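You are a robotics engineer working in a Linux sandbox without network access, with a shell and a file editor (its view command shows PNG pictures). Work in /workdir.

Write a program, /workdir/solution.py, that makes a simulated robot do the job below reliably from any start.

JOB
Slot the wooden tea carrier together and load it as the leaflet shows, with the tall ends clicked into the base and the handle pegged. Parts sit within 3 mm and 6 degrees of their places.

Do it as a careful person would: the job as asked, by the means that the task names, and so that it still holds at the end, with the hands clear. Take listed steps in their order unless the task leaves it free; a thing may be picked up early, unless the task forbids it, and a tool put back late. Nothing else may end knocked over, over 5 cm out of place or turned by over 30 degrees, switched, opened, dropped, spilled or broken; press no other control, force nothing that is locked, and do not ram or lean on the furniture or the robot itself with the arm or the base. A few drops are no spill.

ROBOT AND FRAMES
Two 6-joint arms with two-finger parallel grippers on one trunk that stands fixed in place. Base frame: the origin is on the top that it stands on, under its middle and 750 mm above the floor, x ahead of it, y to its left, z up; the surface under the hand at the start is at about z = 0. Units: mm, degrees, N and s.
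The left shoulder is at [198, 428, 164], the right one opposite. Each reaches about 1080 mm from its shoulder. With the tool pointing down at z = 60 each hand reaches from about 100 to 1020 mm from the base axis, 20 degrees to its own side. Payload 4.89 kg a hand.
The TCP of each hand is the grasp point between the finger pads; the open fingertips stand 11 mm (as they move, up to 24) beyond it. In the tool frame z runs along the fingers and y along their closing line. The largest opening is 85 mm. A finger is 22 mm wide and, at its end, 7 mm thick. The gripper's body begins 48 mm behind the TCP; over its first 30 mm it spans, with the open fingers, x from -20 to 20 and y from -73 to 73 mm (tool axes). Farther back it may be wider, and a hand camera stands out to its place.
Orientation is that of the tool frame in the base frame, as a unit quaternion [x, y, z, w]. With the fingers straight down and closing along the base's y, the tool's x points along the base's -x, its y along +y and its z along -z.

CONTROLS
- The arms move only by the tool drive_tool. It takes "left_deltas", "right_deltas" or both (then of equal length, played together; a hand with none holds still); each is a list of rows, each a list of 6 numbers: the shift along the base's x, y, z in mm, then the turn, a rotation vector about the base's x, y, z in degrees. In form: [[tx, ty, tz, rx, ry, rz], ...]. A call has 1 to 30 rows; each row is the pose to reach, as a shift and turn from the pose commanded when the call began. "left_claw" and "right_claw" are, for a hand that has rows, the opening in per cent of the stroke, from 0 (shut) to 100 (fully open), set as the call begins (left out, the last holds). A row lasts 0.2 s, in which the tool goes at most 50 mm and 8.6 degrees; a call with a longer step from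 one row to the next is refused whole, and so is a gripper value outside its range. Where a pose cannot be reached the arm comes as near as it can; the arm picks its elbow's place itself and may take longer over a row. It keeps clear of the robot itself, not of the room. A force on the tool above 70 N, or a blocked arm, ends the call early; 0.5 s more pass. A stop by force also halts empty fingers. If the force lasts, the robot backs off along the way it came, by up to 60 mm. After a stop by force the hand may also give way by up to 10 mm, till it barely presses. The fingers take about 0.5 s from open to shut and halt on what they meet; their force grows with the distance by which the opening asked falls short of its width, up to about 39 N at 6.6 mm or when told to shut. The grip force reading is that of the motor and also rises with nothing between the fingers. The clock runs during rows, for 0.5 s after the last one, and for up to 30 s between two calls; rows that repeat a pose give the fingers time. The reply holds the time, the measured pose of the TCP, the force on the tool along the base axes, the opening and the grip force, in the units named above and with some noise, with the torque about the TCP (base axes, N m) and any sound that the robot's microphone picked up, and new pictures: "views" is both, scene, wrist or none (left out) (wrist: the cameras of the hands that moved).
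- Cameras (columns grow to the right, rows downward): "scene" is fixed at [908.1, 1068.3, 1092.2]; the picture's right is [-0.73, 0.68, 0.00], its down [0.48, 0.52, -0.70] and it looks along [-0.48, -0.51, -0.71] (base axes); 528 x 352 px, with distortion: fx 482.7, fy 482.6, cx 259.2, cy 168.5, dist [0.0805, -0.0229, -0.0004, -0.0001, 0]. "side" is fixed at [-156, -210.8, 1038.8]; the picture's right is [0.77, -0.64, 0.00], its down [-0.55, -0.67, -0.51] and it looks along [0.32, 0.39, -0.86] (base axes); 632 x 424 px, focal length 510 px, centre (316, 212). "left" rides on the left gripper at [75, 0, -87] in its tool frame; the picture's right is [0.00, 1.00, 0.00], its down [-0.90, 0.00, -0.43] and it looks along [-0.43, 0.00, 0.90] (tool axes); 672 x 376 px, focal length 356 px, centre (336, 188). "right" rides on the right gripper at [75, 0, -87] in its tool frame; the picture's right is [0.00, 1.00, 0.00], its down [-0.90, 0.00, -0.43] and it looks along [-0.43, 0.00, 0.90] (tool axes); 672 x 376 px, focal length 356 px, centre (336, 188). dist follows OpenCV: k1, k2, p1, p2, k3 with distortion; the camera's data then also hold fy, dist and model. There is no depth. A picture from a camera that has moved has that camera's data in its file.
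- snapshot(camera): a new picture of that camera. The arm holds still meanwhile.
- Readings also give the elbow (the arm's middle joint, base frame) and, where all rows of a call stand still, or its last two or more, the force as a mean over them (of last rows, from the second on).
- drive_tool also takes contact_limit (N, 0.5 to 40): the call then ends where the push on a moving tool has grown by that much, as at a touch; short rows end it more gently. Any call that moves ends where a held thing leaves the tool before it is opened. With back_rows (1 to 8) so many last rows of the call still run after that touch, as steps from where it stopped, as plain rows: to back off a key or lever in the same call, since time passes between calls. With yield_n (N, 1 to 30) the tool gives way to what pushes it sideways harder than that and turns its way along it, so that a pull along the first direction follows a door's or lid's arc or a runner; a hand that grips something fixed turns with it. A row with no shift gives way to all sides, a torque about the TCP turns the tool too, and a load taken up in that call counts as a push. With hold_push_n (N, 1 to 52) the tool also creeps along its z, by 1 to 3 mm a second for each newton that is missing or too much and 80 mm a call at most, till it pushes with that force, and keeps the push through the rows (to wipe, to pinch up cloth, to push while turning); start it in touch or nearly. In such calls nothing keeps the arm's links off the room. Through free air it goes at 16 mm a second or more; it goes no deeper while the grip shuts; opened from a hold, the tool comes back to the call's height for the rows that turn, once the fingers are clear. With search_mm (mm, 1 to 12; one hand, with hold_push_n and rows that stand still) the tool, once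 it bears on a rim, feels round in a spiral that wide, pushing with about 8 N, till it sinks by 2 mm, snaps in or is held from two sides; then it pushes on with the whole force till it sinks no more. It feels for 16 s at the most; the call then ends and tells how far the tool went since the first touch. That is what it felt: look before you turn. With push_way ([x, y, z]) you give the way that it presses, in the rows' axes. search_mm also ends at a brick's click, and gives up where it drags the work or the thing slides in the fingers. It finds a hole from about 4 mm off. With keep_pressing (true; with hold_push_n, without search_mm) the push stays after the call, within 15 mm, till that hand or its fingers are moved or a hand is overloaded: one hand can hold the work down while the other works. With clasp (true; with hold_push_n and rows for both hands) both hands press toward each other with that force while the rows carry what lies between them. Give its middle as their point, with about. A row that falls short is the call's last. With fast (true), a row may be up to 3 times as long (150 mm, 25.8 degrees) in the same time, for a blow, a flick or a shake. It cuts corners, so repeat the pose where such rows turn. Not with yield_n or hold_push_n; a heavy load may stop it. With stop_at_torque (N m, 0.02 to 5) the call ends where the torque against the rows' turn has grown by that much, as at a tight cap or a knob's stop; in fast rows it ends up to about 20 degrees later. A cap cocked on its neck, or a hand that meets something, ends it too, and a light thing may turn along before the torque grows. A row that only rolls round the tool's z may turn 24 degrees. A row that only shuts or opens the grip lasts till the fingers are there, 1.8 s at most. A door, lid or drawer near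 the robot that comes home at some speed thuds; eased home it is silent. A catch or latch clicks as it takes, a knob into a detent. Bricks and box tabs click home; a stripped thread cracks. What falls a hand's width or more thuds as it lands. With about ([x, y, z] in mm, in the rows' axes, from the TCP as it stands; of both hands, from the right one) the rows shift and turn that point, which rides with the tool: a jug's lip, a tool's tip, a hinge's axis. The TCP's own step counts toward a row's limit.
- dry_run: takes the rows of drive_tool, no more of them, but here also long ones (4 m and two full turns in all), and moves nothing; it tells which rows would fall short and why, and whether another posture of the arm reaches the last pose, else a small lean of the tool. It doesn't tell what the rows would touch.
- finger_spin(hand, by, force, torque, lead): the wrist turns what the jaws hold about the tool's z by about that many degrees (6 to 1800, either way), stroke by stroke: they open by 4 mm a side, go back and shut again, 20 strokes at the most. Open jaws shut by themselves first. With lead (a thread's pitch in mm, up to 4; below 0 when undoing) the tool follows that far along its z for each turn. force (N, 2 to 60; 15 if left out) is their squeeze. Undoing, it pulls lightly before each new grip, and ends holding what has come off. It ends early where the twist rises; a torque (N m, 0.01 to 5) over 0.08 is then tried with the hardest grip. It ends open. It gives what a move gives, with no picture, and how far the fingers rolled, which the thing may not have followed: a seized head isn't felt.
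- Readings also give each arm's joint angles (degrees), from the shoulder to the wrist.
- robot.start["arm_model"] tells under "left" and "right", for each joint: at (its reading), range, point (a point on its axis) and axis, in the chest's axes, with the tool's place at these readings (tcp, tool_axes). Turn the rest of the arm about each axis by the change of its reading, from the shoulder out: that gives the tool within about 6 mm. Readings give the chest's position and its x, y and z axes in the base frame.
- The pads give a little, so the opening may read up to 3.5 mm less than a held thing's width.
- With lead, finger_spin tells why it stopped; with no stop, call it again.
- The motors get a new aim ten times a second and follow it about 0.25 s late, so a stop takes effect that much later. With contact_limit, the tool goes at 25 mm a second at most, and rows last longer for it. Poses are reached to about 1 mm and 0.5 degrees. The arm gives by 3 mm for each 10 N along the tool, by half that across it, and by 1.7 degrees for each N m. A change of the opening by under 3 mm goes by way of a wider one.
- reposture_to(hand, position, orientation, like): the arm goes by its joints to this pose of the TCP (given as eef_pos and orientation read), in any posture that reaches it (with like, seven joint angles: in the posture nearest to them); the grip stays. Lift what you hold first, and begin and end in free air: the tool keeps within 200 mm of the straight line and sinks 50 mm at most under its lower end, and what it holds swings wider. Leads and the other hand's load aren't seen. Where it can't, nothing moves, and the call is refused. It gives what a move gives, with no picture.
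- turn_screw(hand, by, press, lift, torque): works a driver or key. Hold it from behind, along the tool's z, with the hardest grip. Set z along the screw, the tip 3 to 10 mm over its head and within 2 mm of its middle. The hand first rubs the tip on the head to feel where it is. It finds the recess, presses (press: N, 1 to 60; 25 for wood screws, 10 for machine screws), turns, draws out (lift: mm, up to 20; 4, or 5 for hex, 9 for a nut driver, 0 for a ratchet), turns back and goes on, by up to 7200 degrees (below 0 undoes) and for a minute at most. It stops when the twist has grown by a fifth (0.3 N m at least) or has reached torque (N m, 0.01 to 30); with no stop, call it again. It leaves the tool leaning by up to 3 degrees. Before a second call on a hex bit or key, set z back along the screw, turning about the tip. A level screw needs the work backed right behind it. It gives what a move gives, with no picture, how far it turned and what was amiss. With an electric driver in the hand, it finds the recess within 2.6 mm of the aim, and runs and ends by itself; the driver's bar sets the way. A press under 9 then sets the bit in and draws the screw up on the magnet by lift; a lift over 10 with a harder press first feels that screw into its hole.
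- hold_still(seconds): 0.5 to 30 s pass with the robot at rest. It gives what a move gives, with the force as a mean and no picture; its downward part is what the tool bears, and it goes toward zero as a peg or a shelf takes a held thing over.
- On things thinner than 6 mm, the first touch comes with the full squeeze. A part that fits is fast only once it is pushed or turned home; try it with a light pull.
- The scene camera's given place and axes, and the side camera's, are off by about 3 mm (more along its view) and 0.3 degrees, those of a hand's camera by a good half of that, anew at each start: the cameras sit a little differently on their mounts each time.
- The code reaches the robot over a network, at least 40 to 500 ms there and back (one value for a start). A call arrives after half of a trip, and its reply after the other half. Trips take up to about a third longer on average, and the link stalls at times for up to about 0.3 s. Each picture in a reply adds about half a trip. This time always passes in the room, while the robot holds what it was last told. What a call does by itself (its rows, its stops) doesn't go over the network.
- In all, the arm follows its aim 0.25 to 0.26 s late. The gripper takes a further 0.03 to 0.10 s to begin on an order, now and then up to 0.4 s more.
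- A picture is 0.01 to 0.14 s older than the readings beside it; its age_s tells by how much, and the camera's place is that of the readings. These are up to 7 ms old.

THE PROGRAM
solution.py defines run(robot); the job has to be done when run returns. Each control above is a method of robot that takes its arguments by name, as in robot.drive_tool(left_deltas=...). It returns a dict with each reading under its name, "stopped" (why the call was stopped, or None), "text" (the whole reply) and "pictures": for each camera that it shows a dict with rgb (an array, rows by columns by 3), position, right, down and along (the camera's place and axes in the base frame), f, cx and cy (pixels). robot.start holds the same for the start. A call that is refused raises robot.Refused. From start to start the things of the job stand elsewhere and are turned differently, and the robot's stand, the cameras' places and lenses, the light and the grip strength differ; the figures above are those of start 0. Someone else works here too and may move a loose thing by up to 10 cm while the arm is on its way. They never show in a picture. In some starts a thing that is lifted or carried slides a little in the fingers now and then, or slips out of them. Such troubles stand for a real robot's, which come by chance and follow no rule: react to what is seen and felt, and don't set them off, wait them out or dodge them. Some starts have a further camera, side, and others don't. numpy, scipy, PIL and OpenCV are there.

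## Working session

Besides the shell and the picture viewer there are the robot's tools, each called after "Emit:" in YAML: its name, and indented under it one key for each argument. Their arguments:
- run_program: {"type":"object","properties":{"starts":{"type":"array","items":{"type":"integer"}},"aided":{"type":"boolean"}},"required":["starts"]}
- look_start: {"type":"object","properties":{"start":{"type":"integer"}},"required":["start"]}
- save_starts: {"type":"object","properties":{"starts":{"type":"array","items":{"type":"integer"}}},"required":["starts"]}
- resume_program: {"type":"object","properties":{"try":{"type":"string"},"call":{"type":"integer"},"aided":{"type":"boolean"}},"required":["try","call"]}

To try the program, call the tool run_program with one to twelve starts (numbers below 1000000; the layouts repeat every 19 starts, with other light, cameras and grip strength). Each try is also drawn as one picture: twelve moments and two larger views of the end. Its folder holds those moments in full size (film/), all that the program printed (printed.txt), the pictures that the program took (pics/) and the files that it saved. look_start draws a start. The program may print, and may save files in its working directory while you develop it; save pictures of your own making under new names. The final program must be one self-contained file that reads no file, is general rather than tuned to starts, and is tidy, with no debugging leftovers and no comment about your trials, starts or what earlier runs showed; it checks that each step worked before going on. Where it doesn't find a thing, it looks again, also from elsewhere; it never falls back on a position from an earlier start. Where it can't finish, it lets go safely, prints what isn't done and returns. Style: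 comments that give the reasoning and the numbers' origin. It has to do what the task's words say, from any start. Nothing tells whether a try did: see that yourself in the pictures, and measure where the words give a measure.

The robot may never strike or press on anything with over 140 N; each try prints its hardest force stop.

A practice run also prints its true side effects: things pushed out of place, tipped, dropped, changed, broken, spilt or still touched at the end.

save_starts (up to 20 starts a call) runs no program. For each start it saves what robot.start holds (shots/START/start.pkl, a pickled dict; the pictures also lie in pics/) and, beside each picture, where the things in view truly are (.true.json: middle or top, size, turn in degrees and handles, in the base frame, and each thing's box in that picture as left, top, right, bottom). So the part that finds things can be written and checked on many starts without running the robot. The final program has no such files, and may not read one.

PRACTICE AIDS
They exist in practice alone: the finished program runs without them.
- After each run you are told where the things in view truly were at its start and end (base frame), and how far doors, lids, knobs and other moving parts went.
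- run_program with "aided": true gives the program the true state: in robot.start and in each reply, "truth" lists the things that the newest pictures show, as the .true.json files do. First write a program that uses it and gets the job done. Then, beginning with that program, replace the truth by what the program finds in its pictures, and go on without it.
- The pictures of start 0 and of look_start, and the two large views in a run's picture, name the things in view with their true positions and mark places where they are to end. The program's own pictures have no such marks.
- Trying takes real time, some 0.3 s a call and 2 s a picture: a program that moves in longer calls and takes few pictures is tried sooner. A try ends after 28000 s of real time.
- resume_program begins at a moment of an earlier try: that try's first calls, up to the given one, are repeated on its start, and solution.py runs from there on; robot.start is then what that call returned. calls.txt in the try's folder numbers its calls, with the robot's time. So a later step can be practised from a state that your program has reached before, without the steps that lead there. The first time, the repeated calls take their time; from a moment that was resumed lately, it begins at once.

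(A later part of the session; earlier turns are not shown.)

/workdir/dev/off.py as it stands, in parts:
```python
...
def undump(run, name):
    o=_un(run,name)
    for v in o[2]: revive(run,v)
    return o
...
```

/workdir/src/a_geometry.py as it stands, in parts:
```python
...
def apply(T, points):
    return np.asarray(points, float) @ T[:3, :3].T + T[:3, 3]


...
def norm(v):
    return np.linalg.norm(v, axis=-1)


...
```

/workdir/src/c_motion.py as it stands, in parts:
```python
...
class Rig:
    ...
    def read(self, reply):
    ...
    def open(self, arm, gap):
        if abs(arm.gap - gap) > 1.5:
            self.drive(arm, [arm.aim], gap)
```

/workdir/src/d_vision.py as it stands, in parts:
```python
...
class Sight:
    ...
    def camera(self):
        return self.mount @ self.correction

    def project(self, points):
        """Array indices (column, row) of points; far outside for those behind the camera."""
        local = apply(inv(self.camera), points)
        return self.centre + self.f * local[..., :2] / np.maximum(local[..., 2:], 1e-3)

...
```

```bash
cd /workdir && sed -n 1,330p src/h_job.py
```

```text
# ---------------------------------------------------------------------------------------------
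# The job
# ---------------------------------------------------------------------------------------------

CELL_X, CELL_Y = 76.0, 37.0  # the middles of the cells between the boards
BAR_LEVEL = GROOVE_FLOOR + WINDOW - 8  # the windows' sill
CARRIER_TOP = GROOVE_FLOOR + 134
FACES = 149 + END_GROOVE + 4, 149 - END_GROOVE + 4  # how far from home the bar meets the tall ends
BOARDS, CROCKERY = (TALL_END, CROSS, CENTRE, RAIL), (CUP, POT, CREAMER, LID)
ORDER = [TALL_END] * 2 + [CROSS] * 2 + [CENTRE] + [RAIL] * 2 + [BAR] + [PEG] * 2 + [CUP] * 4 + [POT, CREAMER, LID]
PUSH = {TALL_END: 16, CROSS: 8, CENTRE: 10, RAIL: 10, LID: 3}  # the catch takes at 9 N
PATIENCE = 10  # troubles in a row before the work is given up


def places_for(shape, carrier):
    """The places of a kind of part, as the leaflet shows them. Each way starts where the part
    is still some 10 mm clear of everything, for it to be measured there."""
    base = carrier[0]

    def host(kind):
        return next(thing for thing in carrier if thing.shape is kind)

    def from_above(on, at, *heights, **options):
        return Place(on, at, [moved(at, height * Z) for height in heights], **options)

    def past_bar(on, at, height, last=6):
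        """A 55 mm thing would graze the bar, so it keeps 4 mm further out till it is below."""
        _, y, foot = (inv(base.pose) @ on.pose @ at)[:3, 3]
        out = 4 * np.sign(y) * on.pose[:3, :3].T @ base.pose[:3, 1]
        under = BAR_LEVEL - 4 - foot - height
        return Place(on, at, [moved(at, shift) for shift in (
            out + (CARRIER_TOP + 10 - foot) * Z, out + under * Z, (under - 3) * Z, last * Z)])

    far = 1 if base.pose[0, 1] > 0 else -1  # the side of the carrier away from the robot
    if shape in (TALL_END, CROSS):
        groove = END_GROOVE if shape is TALL_END else CROSS_GROOVE
        return [from_above(base, pose(x, 0, GROOVE_FLOOR, 90), 24, 15) for x in (-groove, groove)]
    if shape is CENTRE:  # it has 2 mm of room at either end between the tall ends
        return [from_above(base, pose(0, 0, BASE_TOP), CARRIER_TOP + 12 - BASE_TOP, 46)]
    if shape is RAIL:
        return [from_above(base, pose(0, y, BASE_TOP), 56, 46) for y in (-RAIL_NOTCH, RAIL_NOTCH)]
    if shape is BAR:  # from either end, 1 mm above the sills
        at = pose(0, 0, BAR_LEVEL)
        return [Place(base, at, [moved(at, (FACES[0] + 15) * end * X + Z)], drop=1) for end in (-1, 1)]
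    if shape is PEG:  # once half its shaft is in, it drops home by itself
        return [from_above(host(BAR), pose(x, 0, 14 - PEG_SHAFT), 46, cost=cost, drop=drop)
                for x in (-PEG_HOLE, PEG_HOLE) for cost, drop in ((0, 0), (15, 11))]
    if shape is CUP:
        return [past_bar(base, pose(x, y, BASE_TOP), 68) for x in (-CELL_X, CELL_X) for y in (-CELL_Y, CELL_Y)]
    if shape is POT:
        return [past_bar(base, pose(0, far * CELL_Y, BASE_TOP), 58)]
    if shape is CREAMER:  # the spout points outward
        return [past_bar(base, pose(0, -far * CELL_Y, BASE_TOP, -90 * far), 42)]
    return [past_bar(host(POT), pose(z=58 - 6.5), 10, 11)]  # the lid's plug sinks 6.5 mm into the pot


class Hands:
    """The single moves: taking a thing up, fitting it into its place, and letting it go."""

    def __init__(self, rig, eyes):
        self.rig, self.eyes = rig, eyes
        self.watchers = []  # the arms whose cameras are on the joint that is being made

    def arrive(self, arm, runs_of, group):
        """Takes the hand to the start of its runs, and finds the things that they lead to."""
        self.rig.travel(arm, runs_of()[0].poses[0], runs_of())
        if group and not self.eyes.locate(arm, group):
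            self.rig.travel(arm, runs_of()[0].poses[0], runs_of())

    def grasp(self, plan, runs_of):
        """Shuts the fingers on a thing, after a last look from just above it. Returns the thing's
        pose in the tool frame."""
        rig, arm, thing, grip = self.rig, plan.arm, plan.thing, plan.grip
        rig.open(arm, grip.come)
        self.arrive(arm, runs_of, thing.group)
        tips = apply(plan.grasp, hand_balls(round(grip.come))[:, :3])[:, 2].min()
        above = apply(thing.pose, thing.shape.balls[:, :3])[:, 2].max() + 18 - tips
        rig.line(arm, moved(plan.grasp, max(arm.tool[2, 3] - plan.grasp[2, 3], above) * Z),
                 moved(plan.grasp, above * Z))
        views = [self.eyes.look(arm)]
        if not self.eyes.confirm(thing.group, views, 3):
            raise Missing(thing.group)
        if len(thing.group) > 1:  # it has some play in its rack or its place
            fit(views, [Body([thing], [1, 1, 0, 0, 0, 1] if thing.shape.round else [0.3, 0.3, 0, 1, 0, 0.2])],
                rig.things)
        rig.settle(arm, moved(plan.grasp, above * Z), within=0.8)
        if rig.feel(arm, moved(arm.aim, -above * Z), 5):
            raise Trouble(f"the fingers met something on their way to the {thing.name}")
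        rig.drive(arm, [arm.aim], 0)
        if abs(arm.gap - grip.width) > 4:
            gap = arm.gap
            rig.open(arm, grip.come)
            raise Trouble(f"the fingers shut to {gap:.0f} mm on the {thing.name}, not to {grip.width:.0f}")
        # The pads centre the thing and square it to themselves; the rest stays as it was seen.
        return twist(untwist(inv(arm.tool) @ plan.grasp) * (1, 0, 1, 0, 1, 0)) @ inv(grip.tool)

    def take(self, plan):
        rig, arm, thing = self.rig, plan.arm, plan.thing
        arm.grip, arm.held = self.grasp(plan, lambda: plan.taking(rig.things)), thing
        thing.leave()
        rig.line(arm, moved(arm.aim, 20 * Z), speed=12)
        rig.line(arm, lifted(arm.aim, arm.gap, arm.load))

    def watch(self, plan, downs=(35, 45, 55)):
        """A list with the other hand's picture of the held part and its joint. The holding hand's
        own camera lies in the plane in which a part can slide between the pads, and sees little
        of that."""
        arm, thing = plan.arm, plan.thing
        points = np.vstack([apply(thing.pose, thing.shape.box), apply(plan.goal, thing.shape.middle)])
        if thing.shape is PEG:  # only its shaft shows from the side
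            points = apply(thing.pose, beads((0, 0, 12), (0, 0, -20), 8))
        if thing.shape is BAR:  # from its leading half to the tall end ahead
            ahead = (plan.goal[:3, 3] - plan.way()[0][:3, 3]) @ thing.pose[:3, 0]
            points = apply(thing.pose, [(x * np.sign(ahead), y, z) for x in (30, 230)
                                        for y in (-40, 40) for z in (-60, 20)])
        across = np.degrees(np.arctan2(arm.tool[1, 1], arm.tool[0, 1]))
        headings = across + np.arange(0, 360, 90 if downs[0] > 60 else 180)
        views = self.eyes.view_of([self.rig.other(arm)], points, (280, 340, 400), downs, headings,
                                  [thing], plan.putting())
        self.watchers = [arm] + [view.arm for view in views]
        return views

    def pictures(self):
        return [self.eyes.look(arm) for arm in self.watchers]

    def measure(self, plan, views, pushed=0):
        """Fits the held part and what it goes into together, to views of both; the first is the
        holding hand's. What the cameras and the arms' readings are off by then drops out. The
        carrier may have been pushed lengthwise by so many mm."""
        things, arm, held, host = self.rig.things, plan.arm, plan.thing, plan.place.host
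        mounts = mounts_for(views, arm)
        play = 1.5 if held.shape in CROCKERY else 0.15  # a round wall rocks between flat pads
        swing = 3 if len(views) > 1 or not held.shape.round else 0.5
        slide = 3 if len(views) > 1 or held.shape is not PEG else 0.2  # dark between the pads
        part = Body([held], [slide, play, slide, play, swing, 0.15], arm.tool)
        bodies = [] if host is GROUND else [levelled(host.group)]
        if pushed:
            scan(views[1:] or views, bodies[0], things, [pushed, 4, 0, 0, 0, 2])
        if bodies:
            fit(views, bodies, things, mounts, (3, 2))
        if slide > 1:
            find_in_hand(views, part, things)
        fit(views, [*bodies, part], things, mounts, (3, 2, 1, 0.5))
        if host.shape in (BAR, POT):  # these lie loose in the carrier
            fit(views, [Body([host], [3, 1 if host.shape is BAR else 3, 0.3, 0.1, 0.1, 0.3])], things)
        arm.grip = inv(arm.tool) @ held.pose

    def lower(self, plan):
        """Lowers the held part into its place by feel. Returns whether it got home."""
        rig, arm, shape = self.rig, plan.arm, plan.thing.shape
        way, foot, clicks = plan.tools()[:-1], arm.grip[:3, 3], rig.clicks
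        joint = shape in PUSH and plan.place.host is not GROUND

        def short():
            return plan.thing.pose[2, 3] - plan.goal[2, 3]

        if shape in (CENTRE, *CROCKERY) and len(way) > 1:
            rig.settle(arm, way[0], foot, 0.8)
        if any(rig.feel(arm, tool, 2.5) for tool in way[1:]):  # a harder touch turns it in the pads
            return False
        rig.settle(arm, way[-1], foot, 0.5)
        touched = rig.feel(arm, moved(arm.aim, -(short() + 8) * Z), 5 if joint else 2.5, 2)
        if not joint:
            return touched and short() < 8  # whatever else it could stand on is much higher
        search = {"search_mm": 3} if short() > 2.5 else {}
        rig.drive(arm, [arm.aim] * (2 if search else 5), hold_push_n=PUSH[shape], push_way=[0, 0, -1], **search)
        if shape is TALL_END and plan.place.host.shape is BASE:
            return rig.clicks > clicks
        if short() < 6:  # it may have slid in the pads instead of going in
            self.measure(plan, self.pictures())
        return short() < 3 and tilt_of(inv(plan.goal) @ plan.thing.pose) < (4 if shape is LID else 1.5)

    def slide(self, plan):
        """Slides the bar through both windows in stages. A miss would push the light carrier
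        along almost unfelt, so each stage is looked at, from the side and from above."""
        rig, arm, misses = self.rig, plan.arm, 0
        for _ in range(14):
            start, home = plan.tools()
            home = moved(home, plan.place.drop * Z)
            way = unit(home[:3, 3] - start[:3, 3])
            short = (home[:3, 3] - arm.tool[:3, 3]) @ way
            if short < 1.2 or misses > 3:
                return misses <= 3
            tip = apply(arm.grip, (149 * np.sign(plan.thing.pose[:3, 0] @ way), 0, 7))
            face = next((face for face in FACES if -9 < short - face < 6), None)
            if face:  # it has not gone in
                misses, stop = misses + 1, face + 12
            else:
                rig.settle(arm, moved(home, -short * way), tip)
                stops = FACES[0] - 15, 150, FACES[1] + 12, FACES[1] - 15
                stop = next((stop for stop in stops if stop < short - 8), 0)
            rig.feel(arm, moved(arm.aim, (short - stop) * way), 3, 1.5 if stop + 15 in FACES else 6)
            views = self.watch(plan, (80, 70, 60)) + self.watch(plan)
            self.measure(plan, [self.eyes.look(arm)] + views, pushed=16)
        return False

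    def peg(self, plan):
        """Tries for the hole in hops, first along the pads, where the peg may have slid. Rubbing
        about for it would drag the bar along."""
        rig, arm = self.rig, plan.arm
        start, home = plan.tools()
        along, height = unit(np.cross(home[:3, 1], Z)), start[2, 3] - home[2, 3]
        for a, b in ((0, 0), (3, 0), (-3, 0), (0, 2.2), (0, -2.2), (6, 0), (-6, 0)):
            above = moved(home, a * along + b * np.cross(Z, along) + height * Z)
            if not rig.feel(arm, above, 3):
                rig.settle(arm, above, arm.grip[:3, 3], 0.6)
                # 8 N let the tip's chamfer find the hole; the rest of the way is free.
                rig.feel(arm, moved(arm.aim, (PEG_SHAFT - 12 - height) * Z), 8, 2)
            short = arm.tool[2, 3] - home[2, 3]
            if short < PEG_SHAFT - 9:
                if not plan.place.drop:
                    rig.feel(arm, moved(arm.aim, -(short + 4) * Z), 4, 2)
                return True
            height = short + 4
            rig.line(arm, moved(arm.aim, 4 * Z))
        return False

    def back_out(self, plan):
        """Takes the held part back along its way, by feel."""
        *way, home = plan.tools()
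        for tool in way[::-1]:
            if norm(tool[:3, 3] - home[:3, 3]) > norm(plan.arm.tool[:3, 3] - home[:3, 3]) + 1:
                self.rig.feel(plan.arm, tool, 6, 8)

    def put(self, plan):
        """Takes the held part to the start of its way, measures it there and fits it, a few times
        if need be."""
        rig, arm, thing, host = self.rig, plan.arm, plan.thing, plan.place.host
        fitting = self.lower
        if host.group[0].shape is BASE:
            fitting = {BAR: self.slide, PEG: self.peg}.get(thing.shape, fitting)
        self.arrive(arm, plan.putting, [] if host is GROUND else host.group)
        for _ in range(3):
            rig.line(arm, plan.tools()[0], speed=20)
            views = self.watch(plan, (80, 70, 60)) if fitting == self.slide else []
            views += self.watch(plan)
            self.measure(plan, [self.eyes.look(arm)] + views)
            if rig.room_for(arm, plan.putting(), down_to=-4) < -4:
                break
            if fitting(plan):
                thing.pose = plan.goal
                if host is not GROUND:
                    thing.join(host)
                self.let_go(plan)
                return
            self.back_out(plan)
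        raise Trouble(f"the {thing.name} does not go into its place as it is held")

    def let_go(self, plan):
        rig, arm = self.rig, plan.arm
        arm.held = None
        rig.open(arm, plan.grip.go)
        rig.line(arm, moved(arm.aim, 30 * Z), speed=10)
        rig.line(arm, lifted(arm.aim, arm.gap))

    def draw(self, plan, load):
        """Grasps a thing where it stands, and slides it to its goal along with the rest of the load."""
        rig, arm = self.rig, plan.arm
        hold = self.grasp(plan, plan.putting)
        start, target = arm.tool, plan.goal @ inv(hold)
        target[2, 3] = start[2, 3]
        if not rig.feel(arm, target @ inv(start) @ arm.aim, 12, 3):  # the carrier slides at under 6 N
            rig.settle(arm, target, hold[:3, 3])
        change = arm.tool @ inv(start)
        for thing in load:
            thing.pose = change @ thing.pose
        levelled(plan.thing.group)
        self.let_go(plan)

    def press(self, plan):
        """Presses a tall end back into its catch, with shut fingers on its top."""
        rig, arm = self.rig, plan.arm
        rig.drive(arm, [arm.aim], 0)
        self.arrive(arm, plan.putting, plan.thing.group)
        rig.line(arm, moved(plan.grasp, 8 * Z))
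        if rig.feel(arm, moved(arm.aim, -14 * Z), 4, 2):
            rig.drive(arm, [arm.aim] * 5, hold_push_n=12, push_way=[0, 0, -1])
        rig.line(arm, lifted(arm.aim, 0))

    def peg_top(self, plan):
        """How far the top of a peg is above its proper height, as the shut fingers feel it."""
        rig, arm = self.rig, plan.arm
        tips = apply(arm.aim, [(x, 0, fingertip(0)) for x in (-9, 9)])
        lowest = tips[tips[:, 2] < tips[:, 2].min() + 2].mean(0)
        tool = moved(arm.aim, apply(plan.goal, (0, 0, 50)) - lowest)
        rig.drive(arm, [arm.aim], 0)
        rig.line(arm, moved(tool, (arm.aim[2, 3] - tool[2, 3]) * Z))
        rig.feel(arm, moved(tool, -8 * Z), 3, 2)
        height = arm.tool[2, 3] - tool[2, 3]
        rig.line(arm, lifted(arm.aim, 0))
        return height

    def rise(self):
        """After a trouble, takes both hands straight up into free air, by feel."""
        for arm in self.rig.arms:
            for _ in range(3):
                top = lifted(arm.tool, arm.gap, arm.load)
                if top[2, 3] < arm.tool[2, 3] + 8 or not self.rig.feel(arm, top, 8, 8):
                    break


class Job:
    """Works through the leaflet, and finds a way on after each trouble."""

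    def __init__(self, robot):
        self.rig = Rig(robot)
        self.eyes, self.planner = Eyes(self.rig), Planner(self.rig)
        self.hands = Hands(self.rig, self.eyes)
        self.plan, self.puts = None, 0  # the plan in hand, and the tries to put its thing down
        self.places = {}  # for each thing in the carrier, its place in the base's frame
        self.errors = {}  # for those that lie loose in it, how far off they were last seen
        self.mended = collections.Counter()  # how often each thing was pressed or set right
        self.lost = []    # groups of things that have to be found again
        self.inspected = False

    @property
    def carrier(self):
        return next((thing.group for thing in self.rig.things if thing.shape is BASE), [])

    @property
    def holder(self):
        return next((arm for arm in self.rig.arms if arm.held), None)

    def fitted(self, *shapes):
        return [thing for thing in self.carrier if thing.shape in shapes]

    def loose(self, shape):
        return [thing for thing in self.rig.things if thing.shape is shape and thing not in self.carrier]
```

```bash
cd /workdir && sed -n 330,560p src/h_job.py; cat dev/log.py; cat dev/blob.py | cut -c1-200 | head -30; cat blob.sh
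```

```text
        return [thing for thing in self.rig.things if thing.shape is shape and thing not in self.carrier]

    def to_do(self):
        """The parts that are not yet in the carrier, in the leaflet's order."""
        shapes = list(ORDER)
        for thing in self.carrier[1:]:
            shapes.remove(thing.shape)
        return shapes

    def to_mend(self):
        """The things in the carrier that need a hand again, the least tried first. Which tall
        end has let go cannot be heard. Half the tolerance is left for the error of seeing."""
        ends = self.fitted(TALL_END)
        things = ends if self.rig.clicks < len(ends) else []
        things += [thing for thing, error in self.errors.items() if error > 0.5]
        return sorted((thing for thing in things if self.mended[thing] < 3), key=self.mended.__getitem__)

    def free_places(self, shape):
        return [place for place in places_for(shape, self.carrier)
                if all(norm((place.pose - thing.pose)[:3, 3]) > 25 for thing in self.fitted(shape))]

    # --- the steps ---

    def step(self):
        if self.lost:
            self.eyes.find_again(self.lost[0])
            self.lost.pop(0)
        elif self.holder:
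            self.put_down()
        elif self.to_mend():
            self.mend(self.to_mend()[0])
        elif self.to_do():
            self.take_next()
        else:
            self.inspect()

    def shoulder_room(self):
        """How far the tall ends' necks and the bar's tips are from the nearer arm's axis."""
        corners = [(a * x, b * y, 0) for x, y in ((114, 28), (149, 9)) for a in (-1, 1) for b in (-1, 1)]
        corners = apply(self.carrier[0].pose, corners)[:, :2]
        return min(norm(corners - arm.hub[:2]).min() for arm in self.rig.arms)

    def take_next(self):
        # A shoulder sweeps 222 mm wide at the carrier's height. The first tall end is a handle
        # by which the carrier can be drawn out of that.
        if len(self.carrier) == 2 and self.shoulder_room() < 222:
            if self.shift_carrier(lambda: self.shoulder_room() > 235):
                return
        shape = self.to_do()[0]

        def direct():
            return self.planner.choose(self.loose(shape), self.free_places(shape))

        plan = direct()
        for thing in self.loose(shape) if shape in (BAR, *CROCKERY) else ():  # these stand firm
            plan = plan or self.planner.relay(thing, self.free_places(shape))
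        if plan:
            self.plan, self.puts = plan, 0
            self.hands.take(plan)
        elif not self.shift_carrier(direct):
            raise Trouble(f"no hand can bring the {shape.name} to its place")

    def shift_carrier(self, good):
        """Draws the carrier to the nearest free pose that is `good`. Returns whether it could."""
        ends = [thing for thing in self.carrier if thing.shape is TALL_END]
        body = Body(self.carrier)
        start = body.frame
        others = KEEP_OUT + [thing for thing in self.rig.things if thing not in self.carrier]
        shifts = [(far * np.cos(a), far * np.sin(a), 0, yaw) for far in (0, 15, 30, 45, 70, 100)
                  for a in np.arange(12 if far else 1) * np.pi / 6 for yaw in (0, -12, 12, -25, 25)]
        for shift in sorted(shifts, key=lambda shift: norm(shift[:2]) + 3 * abs(shift[3]))[1:] if ends else ():
            way = sweep([start, start @ pose(*shift)])
            gaps = gaps_to(others, np.array([np.c_[apply(T, BASE.balls[:, :3]), BASE.balls[:, 3]] for T in way]))
            if gaps.min() < min(gaps[0], 12) - 0.5:
                continue
            body.place(way[-1])
            worth_it = good()
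            body.place(start)
            for end in ends if worth_it else ():
                plan = self.planner.in_place(end, self.carrier[0], pose(*shift) @ self.places[end], grips_for(end))
                if plan:
                    self.plan = plan
                    self.hands.draw(plan, self.carrier)
                    self.eyes.locate(plan.arm, self.carrier)
                    print("The carrier is drawn to where the arms have room.")
                    return True
        return False

    def put_down(self):
        """Takes the held thing to its place. If that fails twice as it is held, it goes back
        to its rack or to the table, to be taken anew."""
        arm, planner = self.holder, self.planner
        if self.puts:
            thing, plan = arm.held, None
            homes = self.free_places(thing.shape) if self.puts < 2 else []
            for places in filter(None, (homes, planner.slots(thing), planner.spots(thing))):
                plan = plan or planner.best_put(arm, thing, self.plan.grip, places)[1]
            if plan is None:
                raise Trouble(f"there is no room to put the {thing.name} down")
            self.plan = plan
        self.puts += 1
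        self.hands.put(self.plan)
        if self.plan.thing in self.carrier:
            self.check(self.plan)

    def mend(self, thing):
        """Presses a tall end home again, or slides a loose thing to the middle of its place."""
        self.mended[thing] += 1
        grips = touches() if thing.shape is TALL_END else grips_for(thing)
        self.plan = self.planner.in_place(thing, self.carrier[0], self.places[thing], grips)
        if self.plan and thing.shape is TALL_END:
            self.hands.press(self.plan)
        elif self.plan:
            self.hands.draw(self.plan, [thing, *self.riders(thing)])
            self.review(thing, [self.eyes.look(self.plan.arm)])

    # --- the checks ---

    def riders(self, thing):
        """What moves along with a thing in the carrier."""
        return self.fitted({BAR: PEG, POT: LID, LID: POT}.get(thing.shape))

    def check(self, plan):
        """Makes sure that the part just let go sits in its place. The boards were seen in their
        joints while they were held, and cannot leave them."""
        thing, host = plan.thing, plan.place.host
        self.places[thing] = self.places.get(host, HERE) @ plan.place.at @ plan.turn_out
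        if thing.shape is PEG:
            height = self.hands.peg_top(plan)
            if abs(height) > 4:
                thing.leave()
                raise Missing([thing], f"the peg's top is felt {height:+.0f} mm off its height")
            self.review(host, self.hands.pictures())
        elif thing.shape not in BOARDS:
            self.review(thing, self.hands.pictures())
        print(f"The {thing.name} is in its place.")

    def error_of(self, thing, views):
        """How far a thing that lies loose in the carrier is off its place, as a share of the 3 mm
        and 6 degrees allowed; None if the views do not show it near there."""
        things, base = self.rig.things, self.carrier[0]
        fit(views, [levelled(self.carrier)], things, mounts_for(views, views[0].arm), (3, 2, 1, 0.5))
        goal, spout = base.pose @ self.places[thing], thing.shape is CREAMER
        body = Body([thing], [3, 3, 0.3, 0.1, 0.1, 5 if spout else 0.3], riders=self.riders(thing))
        body.place(goal)
        scan(views, body, things, [8, 2 if thing.shape is BAR else 8, 0, 0, 0, 20 * spout])
        fit(views, [body], things)
        off = inv(goal) @ thing.pose
        if support(views, [thing], things) > PRESENT:
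            return max(norm(off[:3, 3]) / 3, abs(yaw_of(off)) / 6)
        body.place(goal)
        return None

    def review(self, thing, views):
        """Notes how well a loose thing sits. Bad news has to be borne out by a second view."""
        error = self.error_of(thing, views)
        for downs in ((75, 85, 60), (50, 40, 60)):
            if error is None or error > 0.5 and len(views) < 2:
                views = views + self.eyes.close_view([thing], downs)
                error = self.error_of(thing, views)
        self.errors[thing] = error
        if error is None:
            del self.errors[thing]
            thing.leave()
            raise Missing([thing], f"the {thing.name} is not seen in its place")

    def inspect(self):
        """Looks the loaded carrier over from both its sides."""
        across = yaw_of(self.carrier[0].pose) + 90
        views = [view for turn in (0, 180)
                 for view in self.eyes.close_view(self.carrier, (62, 72, 52), [across + turn])]
        if not self.eyes.confirm(self.carrier, views[:1]):
            raise Missing(self.carrier)
        for thing in self.fitted(BAR, CUP, CREAMER, LID):  # the lid hides the pot, and tells for it
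            self.review(thing, views)
        self.inspected = True

    # --- the whole ---

    def work(self):
        self.eyes.survey()
        troubles, least_left, shaken = 0, len(ORDER), False
        while self.to_do() or self.to_mend() or not self.inspected:
            try:
                if shaken:
                    self.hands.rise()
                shaken = False
                self.step()
            except Trouble as trouble:
                print(f"Trouble: {trouble}.")
                troubles, shaken = troubles + 1, True
                if troubles > PATIENCE:
                    raise
                if isinstance(trouble, Missing):
                    self.lost.append(trouble.group)
                elif self.plan and not self.lost:
                    tool = self.plan.tools()[-1] if self.holder else self.plan.grasp
                    self.planner.shunned.append((self.plan.arm, tool))
            if len(self.to_do()) < least_left:
                troubles, least_left = 0, len(self.to_do())

    def finish(self):
        """Puts down what is still held, takes the hands clear and tells what is not done."""
        for _ in range(4):
            try:
                self.hands.rise()
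                if self.holder:
                    self.puts = 2
                    self.put_down()
                break
            except Trouble as trouble:
                print(f"Trouble: {trouble}.")
        left = [f"{shape.name} not in its place" for shape in self.to_do()]
        left += [f"{thing.name} off its place" for thing, error in self.errors.items() if error > 1]
        if self.rig.clicks < len(self.fitted(TALL_END)):
            left.append("a tall end not clicked in")
        if not left and not self.inspected:
            left.append("the last look at the carrier")
        print("Not done: " + ", ".join(left) + "." if left else "The carrier is assembled and loaded.")


def run(robot):
    job = Job(robot)
    try:
        job.work()
    except Trouble as trouble:
        print(f"Giving up: {trouble}.")
    finally:
        job.finish()


# ---- development log (not part of the final program) ----
import pickle, time, base64, zlib, io, traceback, builtins
np.set_printoptions(precision=1, suppress=True, linewidth=200)
LOG = None
def log(*a):
    global LOG
    LOG = LOG or open('log.txt', 'a')
    builtins.print(*a, file=LOG, flush=True)
def print(*a):
    log('>>', *a)
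    if 'is in its place' not in a[0]: builtins.print(f'#{Counting.it.n}', *a)
def pp(T): return np.r_[T[:3,3],Rotation.from_matrix(T[:3,:3]).as_euler('ZYX',degrees=True)].round(1)
class Counting:
    def __init__(s, robot, n=0): s.r, s.n, s.start, s.Refused, s.seen = robot, n, robot.start, robot.Refused, {}; Counting.it = s; s.t0 = time.time(); s.truths = {}
    def __getattr__(s, name):
        f = getattr(s.r, name)
        def call(**k):
            out = f(**k); s.n += 1; s.last = out
            if name != 'snapshot':
                a = 'left' if 'left_deltas' in k else 'right'
                extra = [l for l in out['text'].splitlines() if ':' not in l[:24] or l.startswith(('heard', 'stopped', 'note'))]
                log(f'   #{s.n} t{out["time_s"]:.0f}', a[0], len(k[a + '_deltas']), {q: v for q, v in k.items() if 'deltas' not in q} or '', np.array(out[a + '_eef_pos']), 'F', np.array(out[a + '_force']), 'gap', out[a + '_finger_gap'], *extra)
            else:
                log(f'   #{s.n} snap', k['camera'])
                if out.get('truth'): s.truths[s.n] = out['truth']; pickle.dump(out['truth'], open(f'truth_{s.n}.pkl', 'wb'))
            return out
        return call
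def _named():
    g = {k: v for k, v in globals().items() if isinstance(v, (type, Shape, Thing)) and getattr(v, '__module__', None) == Thing.__module__}
    return g
def save_state(job):
    ids = {id(v): k for k, v in _named().items()}; ids[id(job.rig.robot)] = 'ROBOT'
    class P(pickle.Pickler):
        def persistent_id(s, o): return ids.get(id(o))
    pics = {k: {q: v for q, v in p.items() if q != 'rgb'} for k, p in job.rig.robot.start['pictures'].items()}
    with open(f'state_{job.rig.robot.n}.pkl', 'wb') as f: P(f).dump((job, pics))
def load_state(robot, data):
    g = dict(_named(), ROBOT=robot)
    class U(pickle.Unpickler):
        def persistent_load(s, k): return g[k]
    job, pics = U(io.BytesIO(data)).load()
    robot.start = dict(robot.start, pictures={k: dict(p, rgb=np.zeros((376, 672, 3), np.uint8)) for k, p in pics.items()})
    return job
def shot(view, members, things, name, s=2):
    im = cv2.resize(view.rgb[:, :, ::-1], None, fx=s, fy=s, interpolation=cv2.INTER_CUBIC)
    P, _, _ = edges_in(view, list(members), things)
    for p in (view.project(P) + .5) * s - .5: cv2.circle(im, tuple(np.round(p * 8).astype(int)), 6, (0, 255, 0), -1, cv2.LINE_AA, 3)
    cv2.imwrite(name + '.jpg', im[::-1, ::-1])
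def wrapped(cls, name):
    def deco(g):
        f = getattr(cls, name); setattr(cls, name, lambda *a, **k: g(f, *a, **k))
    return deco
@wrapped(Job, 'step')
def _(f, s):
    Counting.it.job = s; save_state(s); log(f'== step at #{s.rig.robot.n} real {time.time() - s.rig.robot.t0:.0f}s cpu {time.process_time():.0f}s'); return f(s)
@wrapped(Hands, 'grasp')
def _(f, s, plan, r):
    log('GRASP', plan.thing.name, pp(plan.thing.pose), plan.arm.name, 'grip', pp(plan.grip.tool), 'to', plan.place.host.name, pp(plan.place.at), 'drop', plan.place.drop)
    h = f(s, plan, r); log(' grasped at', pp(plan.thing.pose), 'hold off', untwist(h @ plan.grip.tool)); return h
def dump(name, obj):
    ids = {id(v): k for k, v in _named().items()}; ids[id(Counting.it)] = 'ROBOT'
    class P(pickle.Pickler):
        def persistent_id(s, o): return ids.get(id(o))
    with open(name + '.pkl', 'wb') as f: P(f).dump(obj)
View.__getstate__ = lambda s: {k: v for k, v in s.__dict__.items() if k not in ('rgb', 'light', 'field')}
@wrapped(Eyes, 'look')
def _(f, s, arm):
    v = f(s, arm); v.call = s.rig.robot.n; v.position = np.array(s.rig.robot.last['pictures'][arm.name]['position']); return v
def truth_line(thing, views):
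    "true offset of a thing from the base, beside the believed one"
    ts = [t for v in views for t in Counting.it.truths.get(v.call, ())]
    base = [t for t in ts if t['name'] == 'grooved base']; b = [t for t in Counting.it.job.rig.things if t.shape is BASE][0]
    ts = [t for t in ts if thing.name.split()[-1] in t['name'].split()[1:] and norm(np.array(t['centre']) - thing.middle) < 30]
    if not ts or not base: return ''
    t = min(ts, key=lambda t: norm(np.array(t['centre']) - thing.middle))
    R = pose(yaw=yaw_of(b.pose))[:3, :3]
    true = R.T @ (np.array(t['centre']) - base[-1]['centre']); mine = R.T @ (thing.middle - b.middle)
    return f"TRUE {true} tilt {t['tilt']} yaw {wrap(t['yaw'] - base[-1]['yaw'], 180):.0f} mine-true {mine - true} tilt {tilt_of(thing.pose):.1f}"
@wrapped(Hands, 'measure')
def _(f, s, plan, views, **k):
    dump(f'm{s.rig.robot.n}', (s, plan, views, k))
    g, h = plan.arm.grip, plan.place.host.pose; f(s, plan, views, **k); T = s.rig.things
    log(f' measured m{s.rig.robot.n}', plan.thing.name, len(views), 'slip', untwist(plan.arm.grip @ inv(g)), 'host', untwist(inv(h) @ plan.place.host.pose)[[0, 1, 2, 5]], 'sup', np.array([100 * support([v], [plan.thing], T) for v in views]).astype(int), 'goal', pp(inv(plan.goal) @ plan.thing.pose), truth_line(plan.thing, views))
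    for k, v in enumerate(views): shot(v, plan.place.host.group + [plan.thing], T, f'm{s.rig.robot.n}_{k}')
for _name in ('lower', 'slide', 'peg'):
    @wrapped(Hands, _name)
    def _(f, s, plan, _name=_name):
        ok = f(s, plan); log(' ', _name, ok, pp(inv(plan.goal) @ plan.thing.pose)); return ok
@wrapped(Hands, 'peg_top')
def _(f, s, plan):
    h = f(s, plan); log(' peg top', round(h, 1)); return h
@wrapped(Job, 'error_of')
def _(f, s, thing, views):
    dump(f'c{s.rig.robot.n}_{thing.name[:3]}', (s, thing, views))
    e = f(s, thing, views)
    log(f' error c{s.rig.robot.n}', thing.name, len(views), None if e is None else round(e, 2), pp(inv(s.carrier[0].pose @ s.places[thing]) @ thing.pose)[:4], 'sup', round(support(views, [thing], s.rig.things), 2), truth_line(thing, views))
    for k, v in enumerate(views): shot(v, s.carrier, s.rig.things, f'c{s.rig.robot.n}_{k}')
    return e
@wrapped(Job, 'mend')
def _(f, s, thing):
    print(f'mend {thing.name} {s.errors.get(thing, 0):.2f}'); f(s, thing)
@wrapped(Eyes, 'confirm')
def _(f, s, group, views, *a):
    b = group[0].pose; ok = f(s, group, views, *a)
    log(' confirm', group[0].name, ok, untwist(inv(b) @ group[0].pose)[[0, 1, 5]], round(support(views, group, s.rig.things), 2)); return ok
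@wrapped(Eyes, 'survey')
def _(f, s):
    f(s)
    for t in s.rig.things:
        if t is t.group[0]: log(' found', t.name, pp(t.pose))
    for a in s.rig.arms: log(' eye', a.name, untwist(a.eye), round(a.level, 1))
_run = run
def run(robot):
    if 'BLOB' in globals():
        robot = Counting(robot, CALL); job = load_state(robot, zlib.decompress(base64.b64decode(BLOB))); job.rig.read(robot.start)
        job.eyes.survey = lambda: None
        globals()['Job'] = lambda robot: job
    else:
        robot = Counting(robot)
    try: _run(robot)
    finally: log(f'== end at #{robot.n} real {time.time() - robot.t0:.0f}s cpu {time.process_time():.0f}s')

BLOB='eJztnXlgE9XaxtONFqhaLIIIKgqXRWSR1QLNTFuwlpZCWxYXsE3SaRbSJs1CV0q1tBQMixBAuCLixi7iBmjpRAWBKyCKF2URkVUWKSou7N9M5rwjvGemRL1+8Hm//tFpfnnyznnnzHOeTNMm5aGz9no0/i9PyCCb3pvW8UnvOG8HT4jDbPR6QtKF74DCHDa9ze
CALL=316

#!/bin/bash
# usage: blob.sh runs/NNN_startK CALL  -> dev/blob.py
python3 -c "
import base64,zlib,sys
print('\nBLOB=%r\nCALL=%s\n'%(base64.b64encode(zlib.compress(open('$1/state_$2.pkl','rb').read())).decode(),$2))" > /workdir/dev/blob.py
```

```bash
cd /workdir && cat dev/off.py dev/crop.py dev/sheet.py dev/ms.sh dev/lg.sh; ls runs/027_start28/*.jpg | tail -30; cat dev/k1.py
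```

```text
"offline access to logged states and dumps: job=state(run,call); obj=undump(run,name)"
import warnings; warnings.simplefilter('ignore')
import os; os.environ['OMP_NUM_THREADS']='1'
exec(open('/workdir/dev/vt.py').read())
import io, re
def _un(run, name):
    n=int(run.split('start')[1]); rb=FakeRobot(n%19)
    g={k:v for k,v in globals().items() if isinstance(v,(type,Shape,Thing))}; g['ROBOT']=rb
    class U(pickle.Unpickler):
        def persistent_load(s,k): return g[k]
    return U(open(f'/workdir/runs/{run}/{name}.pkl','rb')).load()
def state(run, call): return _un(run,f'state_{call}')[0]
_pics={}
def revive(run, v):
    if run not in _pics: _pics[run]={f[:-5]+'.png':np.array((lambda p:p.get('camera',p))(json.load(open(f)))['position']) for f in glob.glob(f'/workdir/runs/{run}/pics/*.json') if '.true' not in f}
    c=[f for f,p in _pics[run].items() if norm(p-v.position)<0.3]
    f=min(c,key=lambda f:abs(int(f.split('/')[-1].split('_')[0])-v.call))
    v.rgb=cv2.imread(f)[:,:,::-1].copy(); v.light=LINEAR[v.rgb]; v.field=edge_field(v.rgb); v.file=f
def undump(run, name):
    o=_un(run,name)
    for v in o[2]: revive(run,v)
    return o
def truth_at(run, call): return load(f'/workdir/runs/{run}/truth_{call}.pkl')
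import sys,cv2,numpy as np
# crop.py gain scale cols  file:x0,y0,x1,y1 ...   (coordinates in the picture turned by 180)
g,s,c=float(sys.argv[1]),float(sys.argv[2]),int(sys.argv[3]); ims=[]
for a in sys.argv[4:]:
    f,b=a.split(':'); im=cv2.imread(f)[::-1,::-1]; x0,y0,x1,y1=map(int,b.split(',')); im=im[y0:y1,x0:x1]
    im=(255*(im/255.)**(1/g)).astype(np.uint8); im=cv2.resize(im,None,fx=s,fy=s,interpolation=cv2.INTER_CUBIC); cv2.putText(im,f.split('/')[-1],(4,16),0,.5,(0,255,255)); ims.append(im)
H,W=max(i.shape[0] for i in ims),max(i.shape[1] for i in ims)
ims=[np.pad(i,((0,H-i.shape[0]+2),(0,W-i.shape[1]+2),(0,0))) for i in ims]
while len(ims)%c: ims.append(0*ims[0])
cv2.imwrite('/workdir/v/sv.png',np.vstack([np.hstack(ims[k:k+c]) for k in range(0,len(ims),c)]))
import sys,cv2,numpy as np
# usage: sheet.py scale cols files...
s,c=float(sys.argv[1]),int(sys.argv[2]); ims=[cv2.imread(f) for f in sys.argv[3:]]
ims=[cv2.resize(i,None,fx=s,fy=s,interpolation=cv2.INTER_AREA) for i in ims]
for i,f in zip(ims,sys.argv[3:]): cv2.putText(i,f.split('/')[-1],(4,16),0,.5,(0,255,255))
H,W=max(i.shape[0] for i in ims),max(i.shape[1] for i in ims)
ims=[np.pad(i,((0,H-i.shape[0]+2),(0,W-i.shape[1]+2),(0,0))) for i in ims]
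while len(ims)%c: ims.append(0*ims[0])
cv2.imwrite('/workdir/v/sv.png',np.vstack([np.hstack(ims[k:k+c]) for k in range(0,len(ims),c)]))
#!/bin/bash
# ms.sh run pattern : compact measured/error lines
grep -h "measured\|error c" /workdir/runs/$1/log.txt | grep "$2" | sed 's/  */ /g; s/\[ /[/g; s/ \]/]/g; s/measured //; s/handle bar/bar/; s/ host \[[^]]*\]//; s/ yaw -\?[0-9]*//; s/mine-true/err/' | cut -c1-${3:-200}
#!/bin/bash
# lg.sh run from to : log lines between two call numbers
awk -v a=$2 -v b=$3 '/^   #[0-9]+ /{n=substr($1,2)+0} n>=a && n<=b' /workdir/runs/$1/log.txt | sed 's/np.float64//g; s/\(left\|right\) joints allow[^]]*]//g; s/stopped in row \([0-9]*\).*tool got/STOP\1/; s/contact_limit/cl/; s/  */ /g' | cut -c1-${4:-170}
runs/027_start28/m423_1.jpg
runs/027_start28/m423_2.jpg
runs/027_start28/m448_0.jpg
runs/027_start28/m448_1.jpg
runs/027_start28/m487_0.jpg
runs/027_start28/m487_1.jpg
runs/027_start28/m521_0.jpg
runs/027_start28/m521_1.jpg
runs/027_start28/m554_0.jpg
runs/027_start28/m554_1.jpg
runs/027_start28/m567_0.jpg
runs/027_start28/m567_1.jpg
runs/027_start28/m603_0.jpg
runs/027_start28/m603_1.jpg
runs/027_start28/m61_0.jpg
runs/027_start28/m61_1.jpg
runs/027_start28/m696_0.jpg
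runs/027_start28/m696_1.jpg
runs/027_start28/m731_0.jpg
runs/027_start28/m731_1.jpg
runs/027_start28/m763_0.jpg
runs/027_start28/m763_1.jpg
runs/027_start28/m797_0.jpg
runs/027_start28/m797_1.jpg
runs/027_start28/m831_0.jpg
runs/027_start28/m831_1.jpg
runs/027_start28/m843_0.jpg
runs/027_start28/m843_1.jpg
runs/027_start28/m90_0.jpg
runs/027_start28/m90_1.jpg
"whole job on the kinematic stand-in, with seeing and feeling left out"
import warnings; warnings.simplefilter('ignore')
exec(open('/workdir/dev/vt.py').read()); exec(open('/workdir/dev/fake.py').read())
def look(s,arm):
    s.robot.pics+=1
    return Sight(arm,s.rig.other(arm),arm.tool,arm.q,s.robot.start['pictures'][arm.name])
Eyes.look=look; Eyes.confirm=lambda *a,**k: True
def fit(*a,**k): pass
def support(*a,**k): return 1
Hands.measure=lambda *a,**k: None
def lower(s,plan): s.rig.clicks+=plan.thing.shape is TALL_END; s.rig.line(plan.arm,plan.putting()[0].poses[-1]); return True
Hands.lower=lower; Hands.slide=lambda s,p: lower(s,p); Hands.peg=lambda s,p: lower(s,p); Hands.peg_top=lambda *a: 0
Job.inspect=lambda s: setattr(s,"inspected",True); Job.error_of=lambda *a: 0
_grasp=Hands.grasp
def grasp(s,plan,r):
    s.rig.robot.width=plan.grip.width
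    lean=np.degrees(np.arccos(-plan.grasp[2,2]))
    out.append(f'{plan.thing.name[:3]}:{plan.arm.name[0]}'+(f'{lean:.0f}' if lean>1 else '')+('>T' if plan.place.host is GROUND else '')+(f'>{pp(inv(plan.thing.pose)@plan.place.pose)[[0,1,3]].round()}' if plan.thing.group[0].shape is BASE else ''))
    return _grasp(s,plan,r)
Hands.grasp=grasp
def survey(s):
    s.rig.things=layout(n)
    for a in s.rig.arms: s.rig.line(a,moved(a.tool,(420-a.tool[2,3])*Z))
Eyes.survey=survey
_print=print
def print(*a,**k):
    if not a[0].startswith('The'): out.append('<<'+a[0]+'>>')
PATIENCE=3
if __name__=='__main__':
  for n in map(int,sys.argv[1:]):
    rb=KinRobot(n); out=[]; t0=time.time(); run(rb)
    _print(n,f'{time.time()-t0:.0f}s calls {rb.calls} rows {rb.rows} pics {rb.pics}',' '.join(out),flush=True)
```

```bash
cd /workdir && ls runs/027_start28/c8*.jpg; dev/ms.sh 027_start28 "lid\|creamer\|pot"; python3 dev/sheet.py 0.6 2 runs/027_start28/c854_*.jpg runs/027_start28/m831_*.jpg runs/027_start28/m797_1.jpg
```

```text
runs/027_start28/c812_0.jpg
runs/027_start28/c812_1.jpg
runs/027_start28/c848_0.jpg
runs/027_start28/c848_1.jpg
runs/027_start28/c851_0.jpg
runs/027_start28/c851_1.jpg
runs/027_start28/c851_2.jpg
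runs/027_start28/c854_0.jpg
runs/027_start28/c854_1.jpg
runs/027_start28/c854_2.jpg
runs/027_start28/c854_3.jpg
 m763 sugar pot 2 slip [-0.3 -0.5 -1.4 -0.3 1.5 0.] sup [50 67] goal [0.7 2.3 134.9 -0.4 1.4 0.5] TRUE [2.5 -40. 173.] tilt 3 err [-1.2 0.6 -0.2] tilt 1.5
 error c776 sugar pot 2 0.13 [0.1 -0.3 0.2 -0.] sup 0.78 TRUE [0.2 -37.2 38.] tilt 0 err [-0.5 0.2 0.1] tilt 0.1
 m797 creamer 2 slip [0.6 1.3 -1.9 0.4 0.4 0.] sup [36 52] goal [3.9 -1.6 136.1 0.2 -0.6 0.3] TRUE [2.6 39.5 180.] tilt 0 err [-0.6 1.2 2.] tilt 0.6
 error c812 creamer 2 0.34 [-0.9 0.5 -0.1 -1.2] sup 0.57 TRUE [-0.1 36.2 46.] tilt 0 err [-0.4 -0.1 -0.2] tilt 0.1
 m831 lid 2 slip [3.2 2.4 -1.7 2.5 -1.6 0.1] sup [44 59] goal [1. 0.4 84.7 0.1 -1.5 -2.4] TRUE [1.3 -38.1 158.] tilt 0 err [-0.3 0.2 0.8] tilt 2.8
 m843 lid 2 slip [1. -0.5 0. -0.6 -1.3 -0.] sup [32 56] goal [0.6 -1.5 2.2 -0. -1.3 0.5] TRUE [-0.5 -39.3 75.] tilt 3 err [-1.5 1.4 1.4] tilt 1.5
 error c848 lid 2 None [0. 0. 0. 0.] sup 0.31 TRUE [-0.6 -39.3 74.] tilt 0 err [0.6 2.1 -0.1] tilt 0.2
 error c851 lid 3 None [0. 0. 0. 0.] sup 0.34 TRUE [-0.6 -39.3 74.] tilt 0 err [0.6 2.2 -0.1] tilt 0.1
 error c854 lid 4 None [0. 0. 0. 0.] sup 0.33 TRUE [-0.6 -39.3 74.] tilt 0 err [0.6 2.2 -0.1] tilt 0.1
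```

View /workdir/v/sv.png

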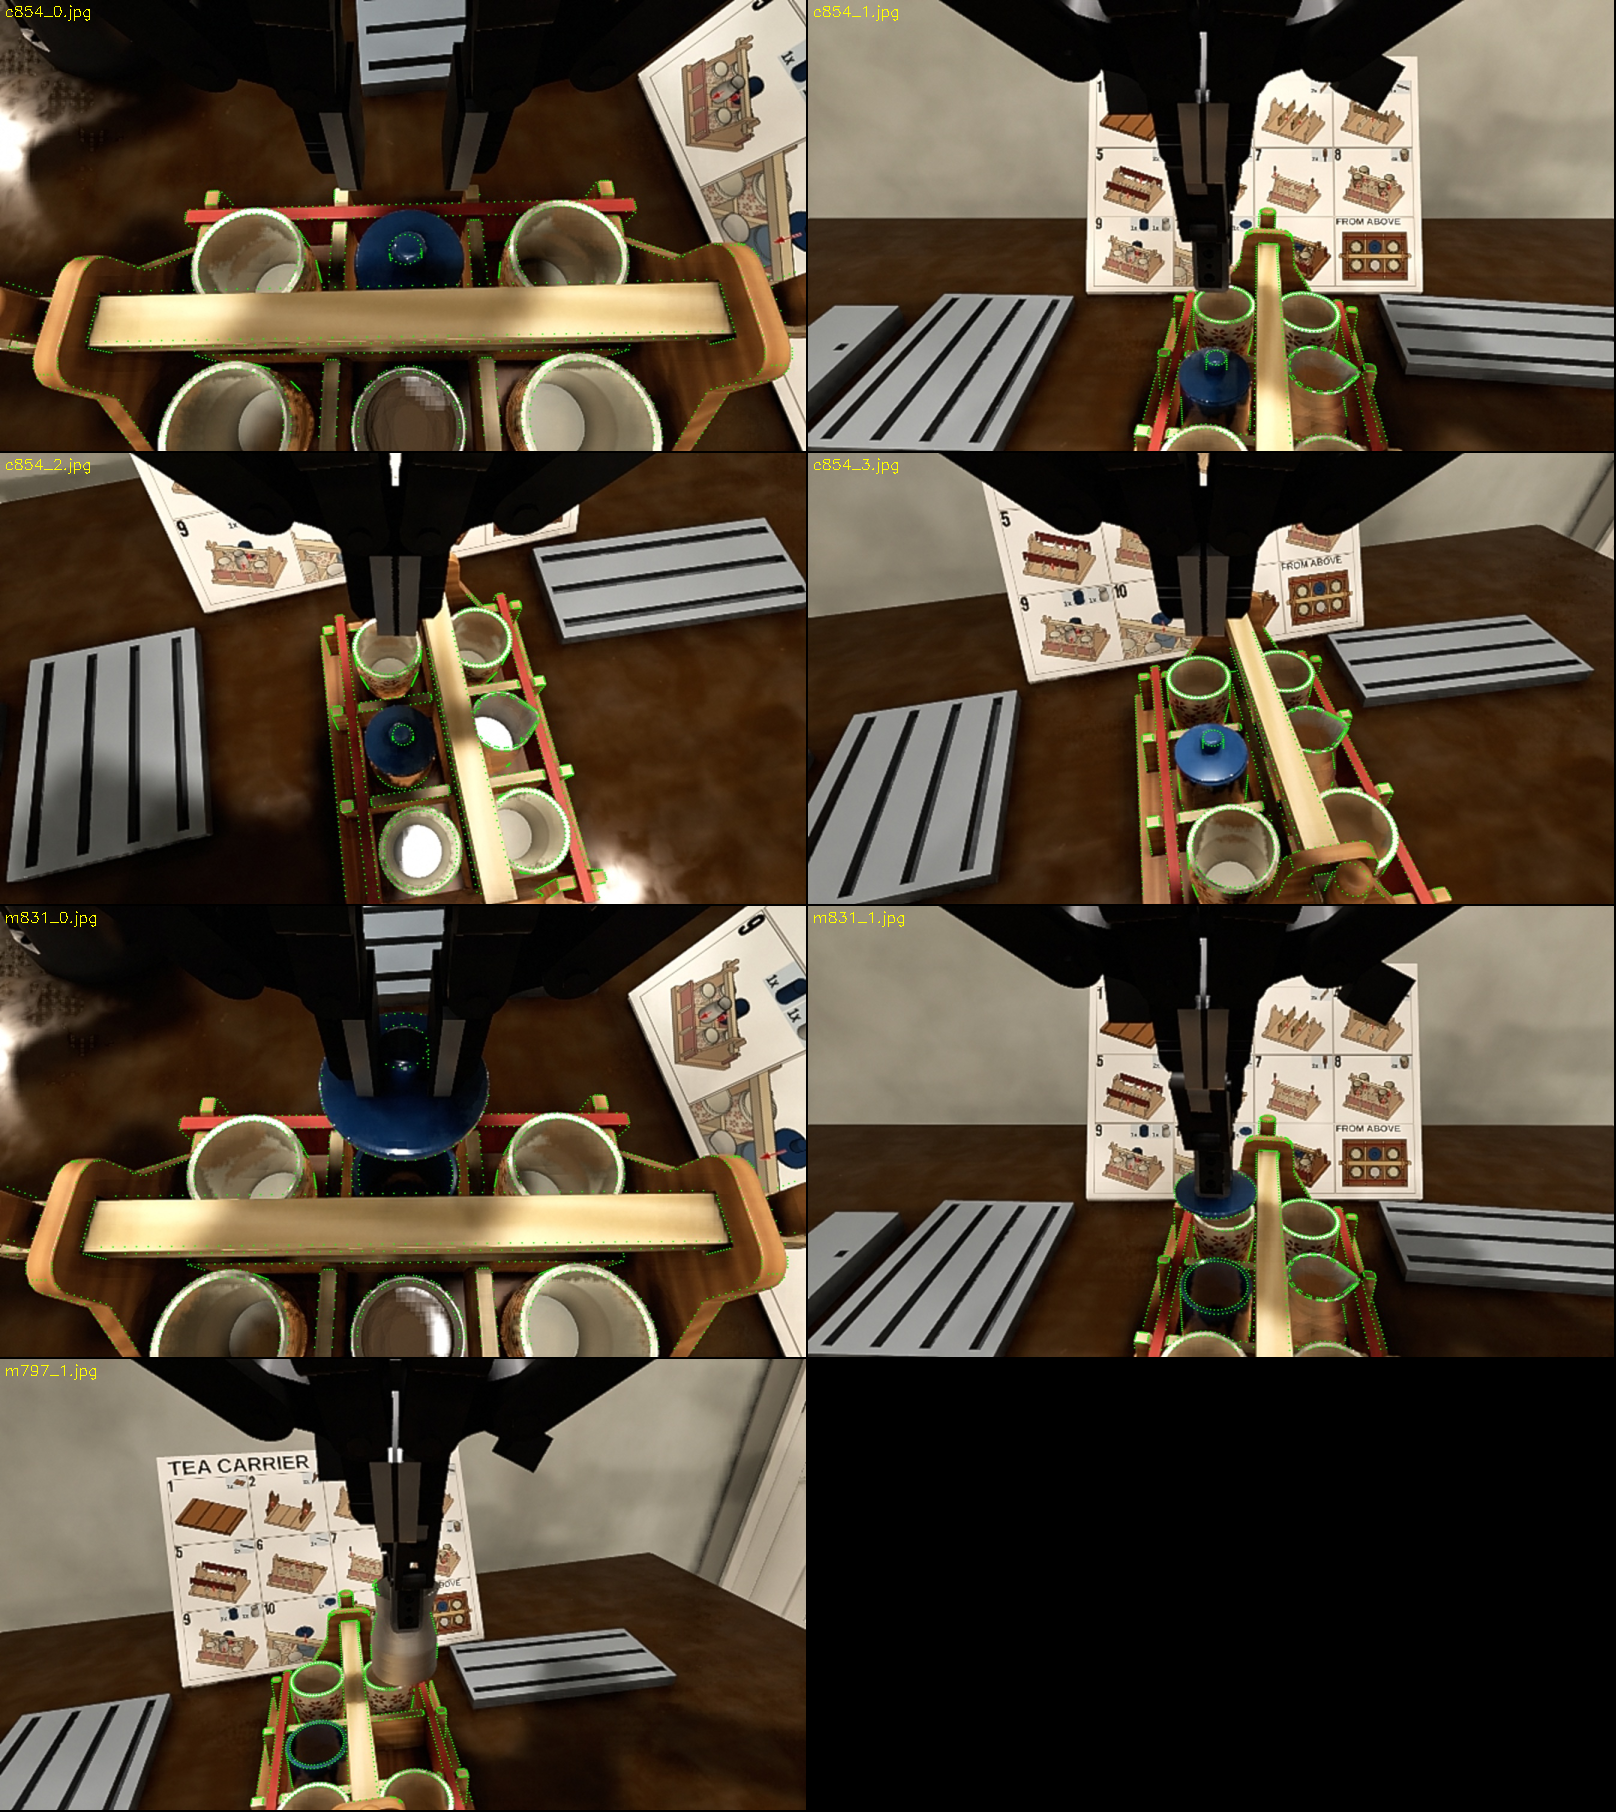

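```bash
cd /workdir && cat > dev/lidz.py <<'E'
exec(open('/workdir/dev/off.py').read())
ims=[]
for nm in ('c854_lid','m831'):
    o=undump('027_start28',nm); views=o[2]
    lid=o[1] if nm[0]=='c' else o[1].thing
    for v in views:
        c=v.project(lid.middle); s=v.f/norm(lid.middle-v.camera[:3,3]); h=38*s
        M=np.array([[-200/h,0,200+200/h*c[0]],[0,-200/h,200+200/h*c[1]]])
        im=cv2.warpAffine(v.rgb[:,:,::-1],M,(400,400),flags=cv2.INTER_CUBIC)
        im=(255*(im/255.)**.6).astype(np.uint8)
        for r,z,col in ((27,6.5,(0,255,0)),(27,9,(0,255,255)),(7.3,26,(0,0,255))):
            for p in v.project(apply(lid.pose,[(r*np.cos(a),r*np.sin(a),z) for a in np.arange(24)*np.pi/12])):
                cv2.circle(im,tuple(np.round(M@np.r_[p,1]).astype(int)),1,col,-1)
        ims.append(im)
cv2.imwrite('/workdir/v/sv.png',np.vstack([np.hstack(ims[:3]),np.hstack(ims[3:6])]))
E
python3 dev/lidz.py
```

```text
(no output)
```

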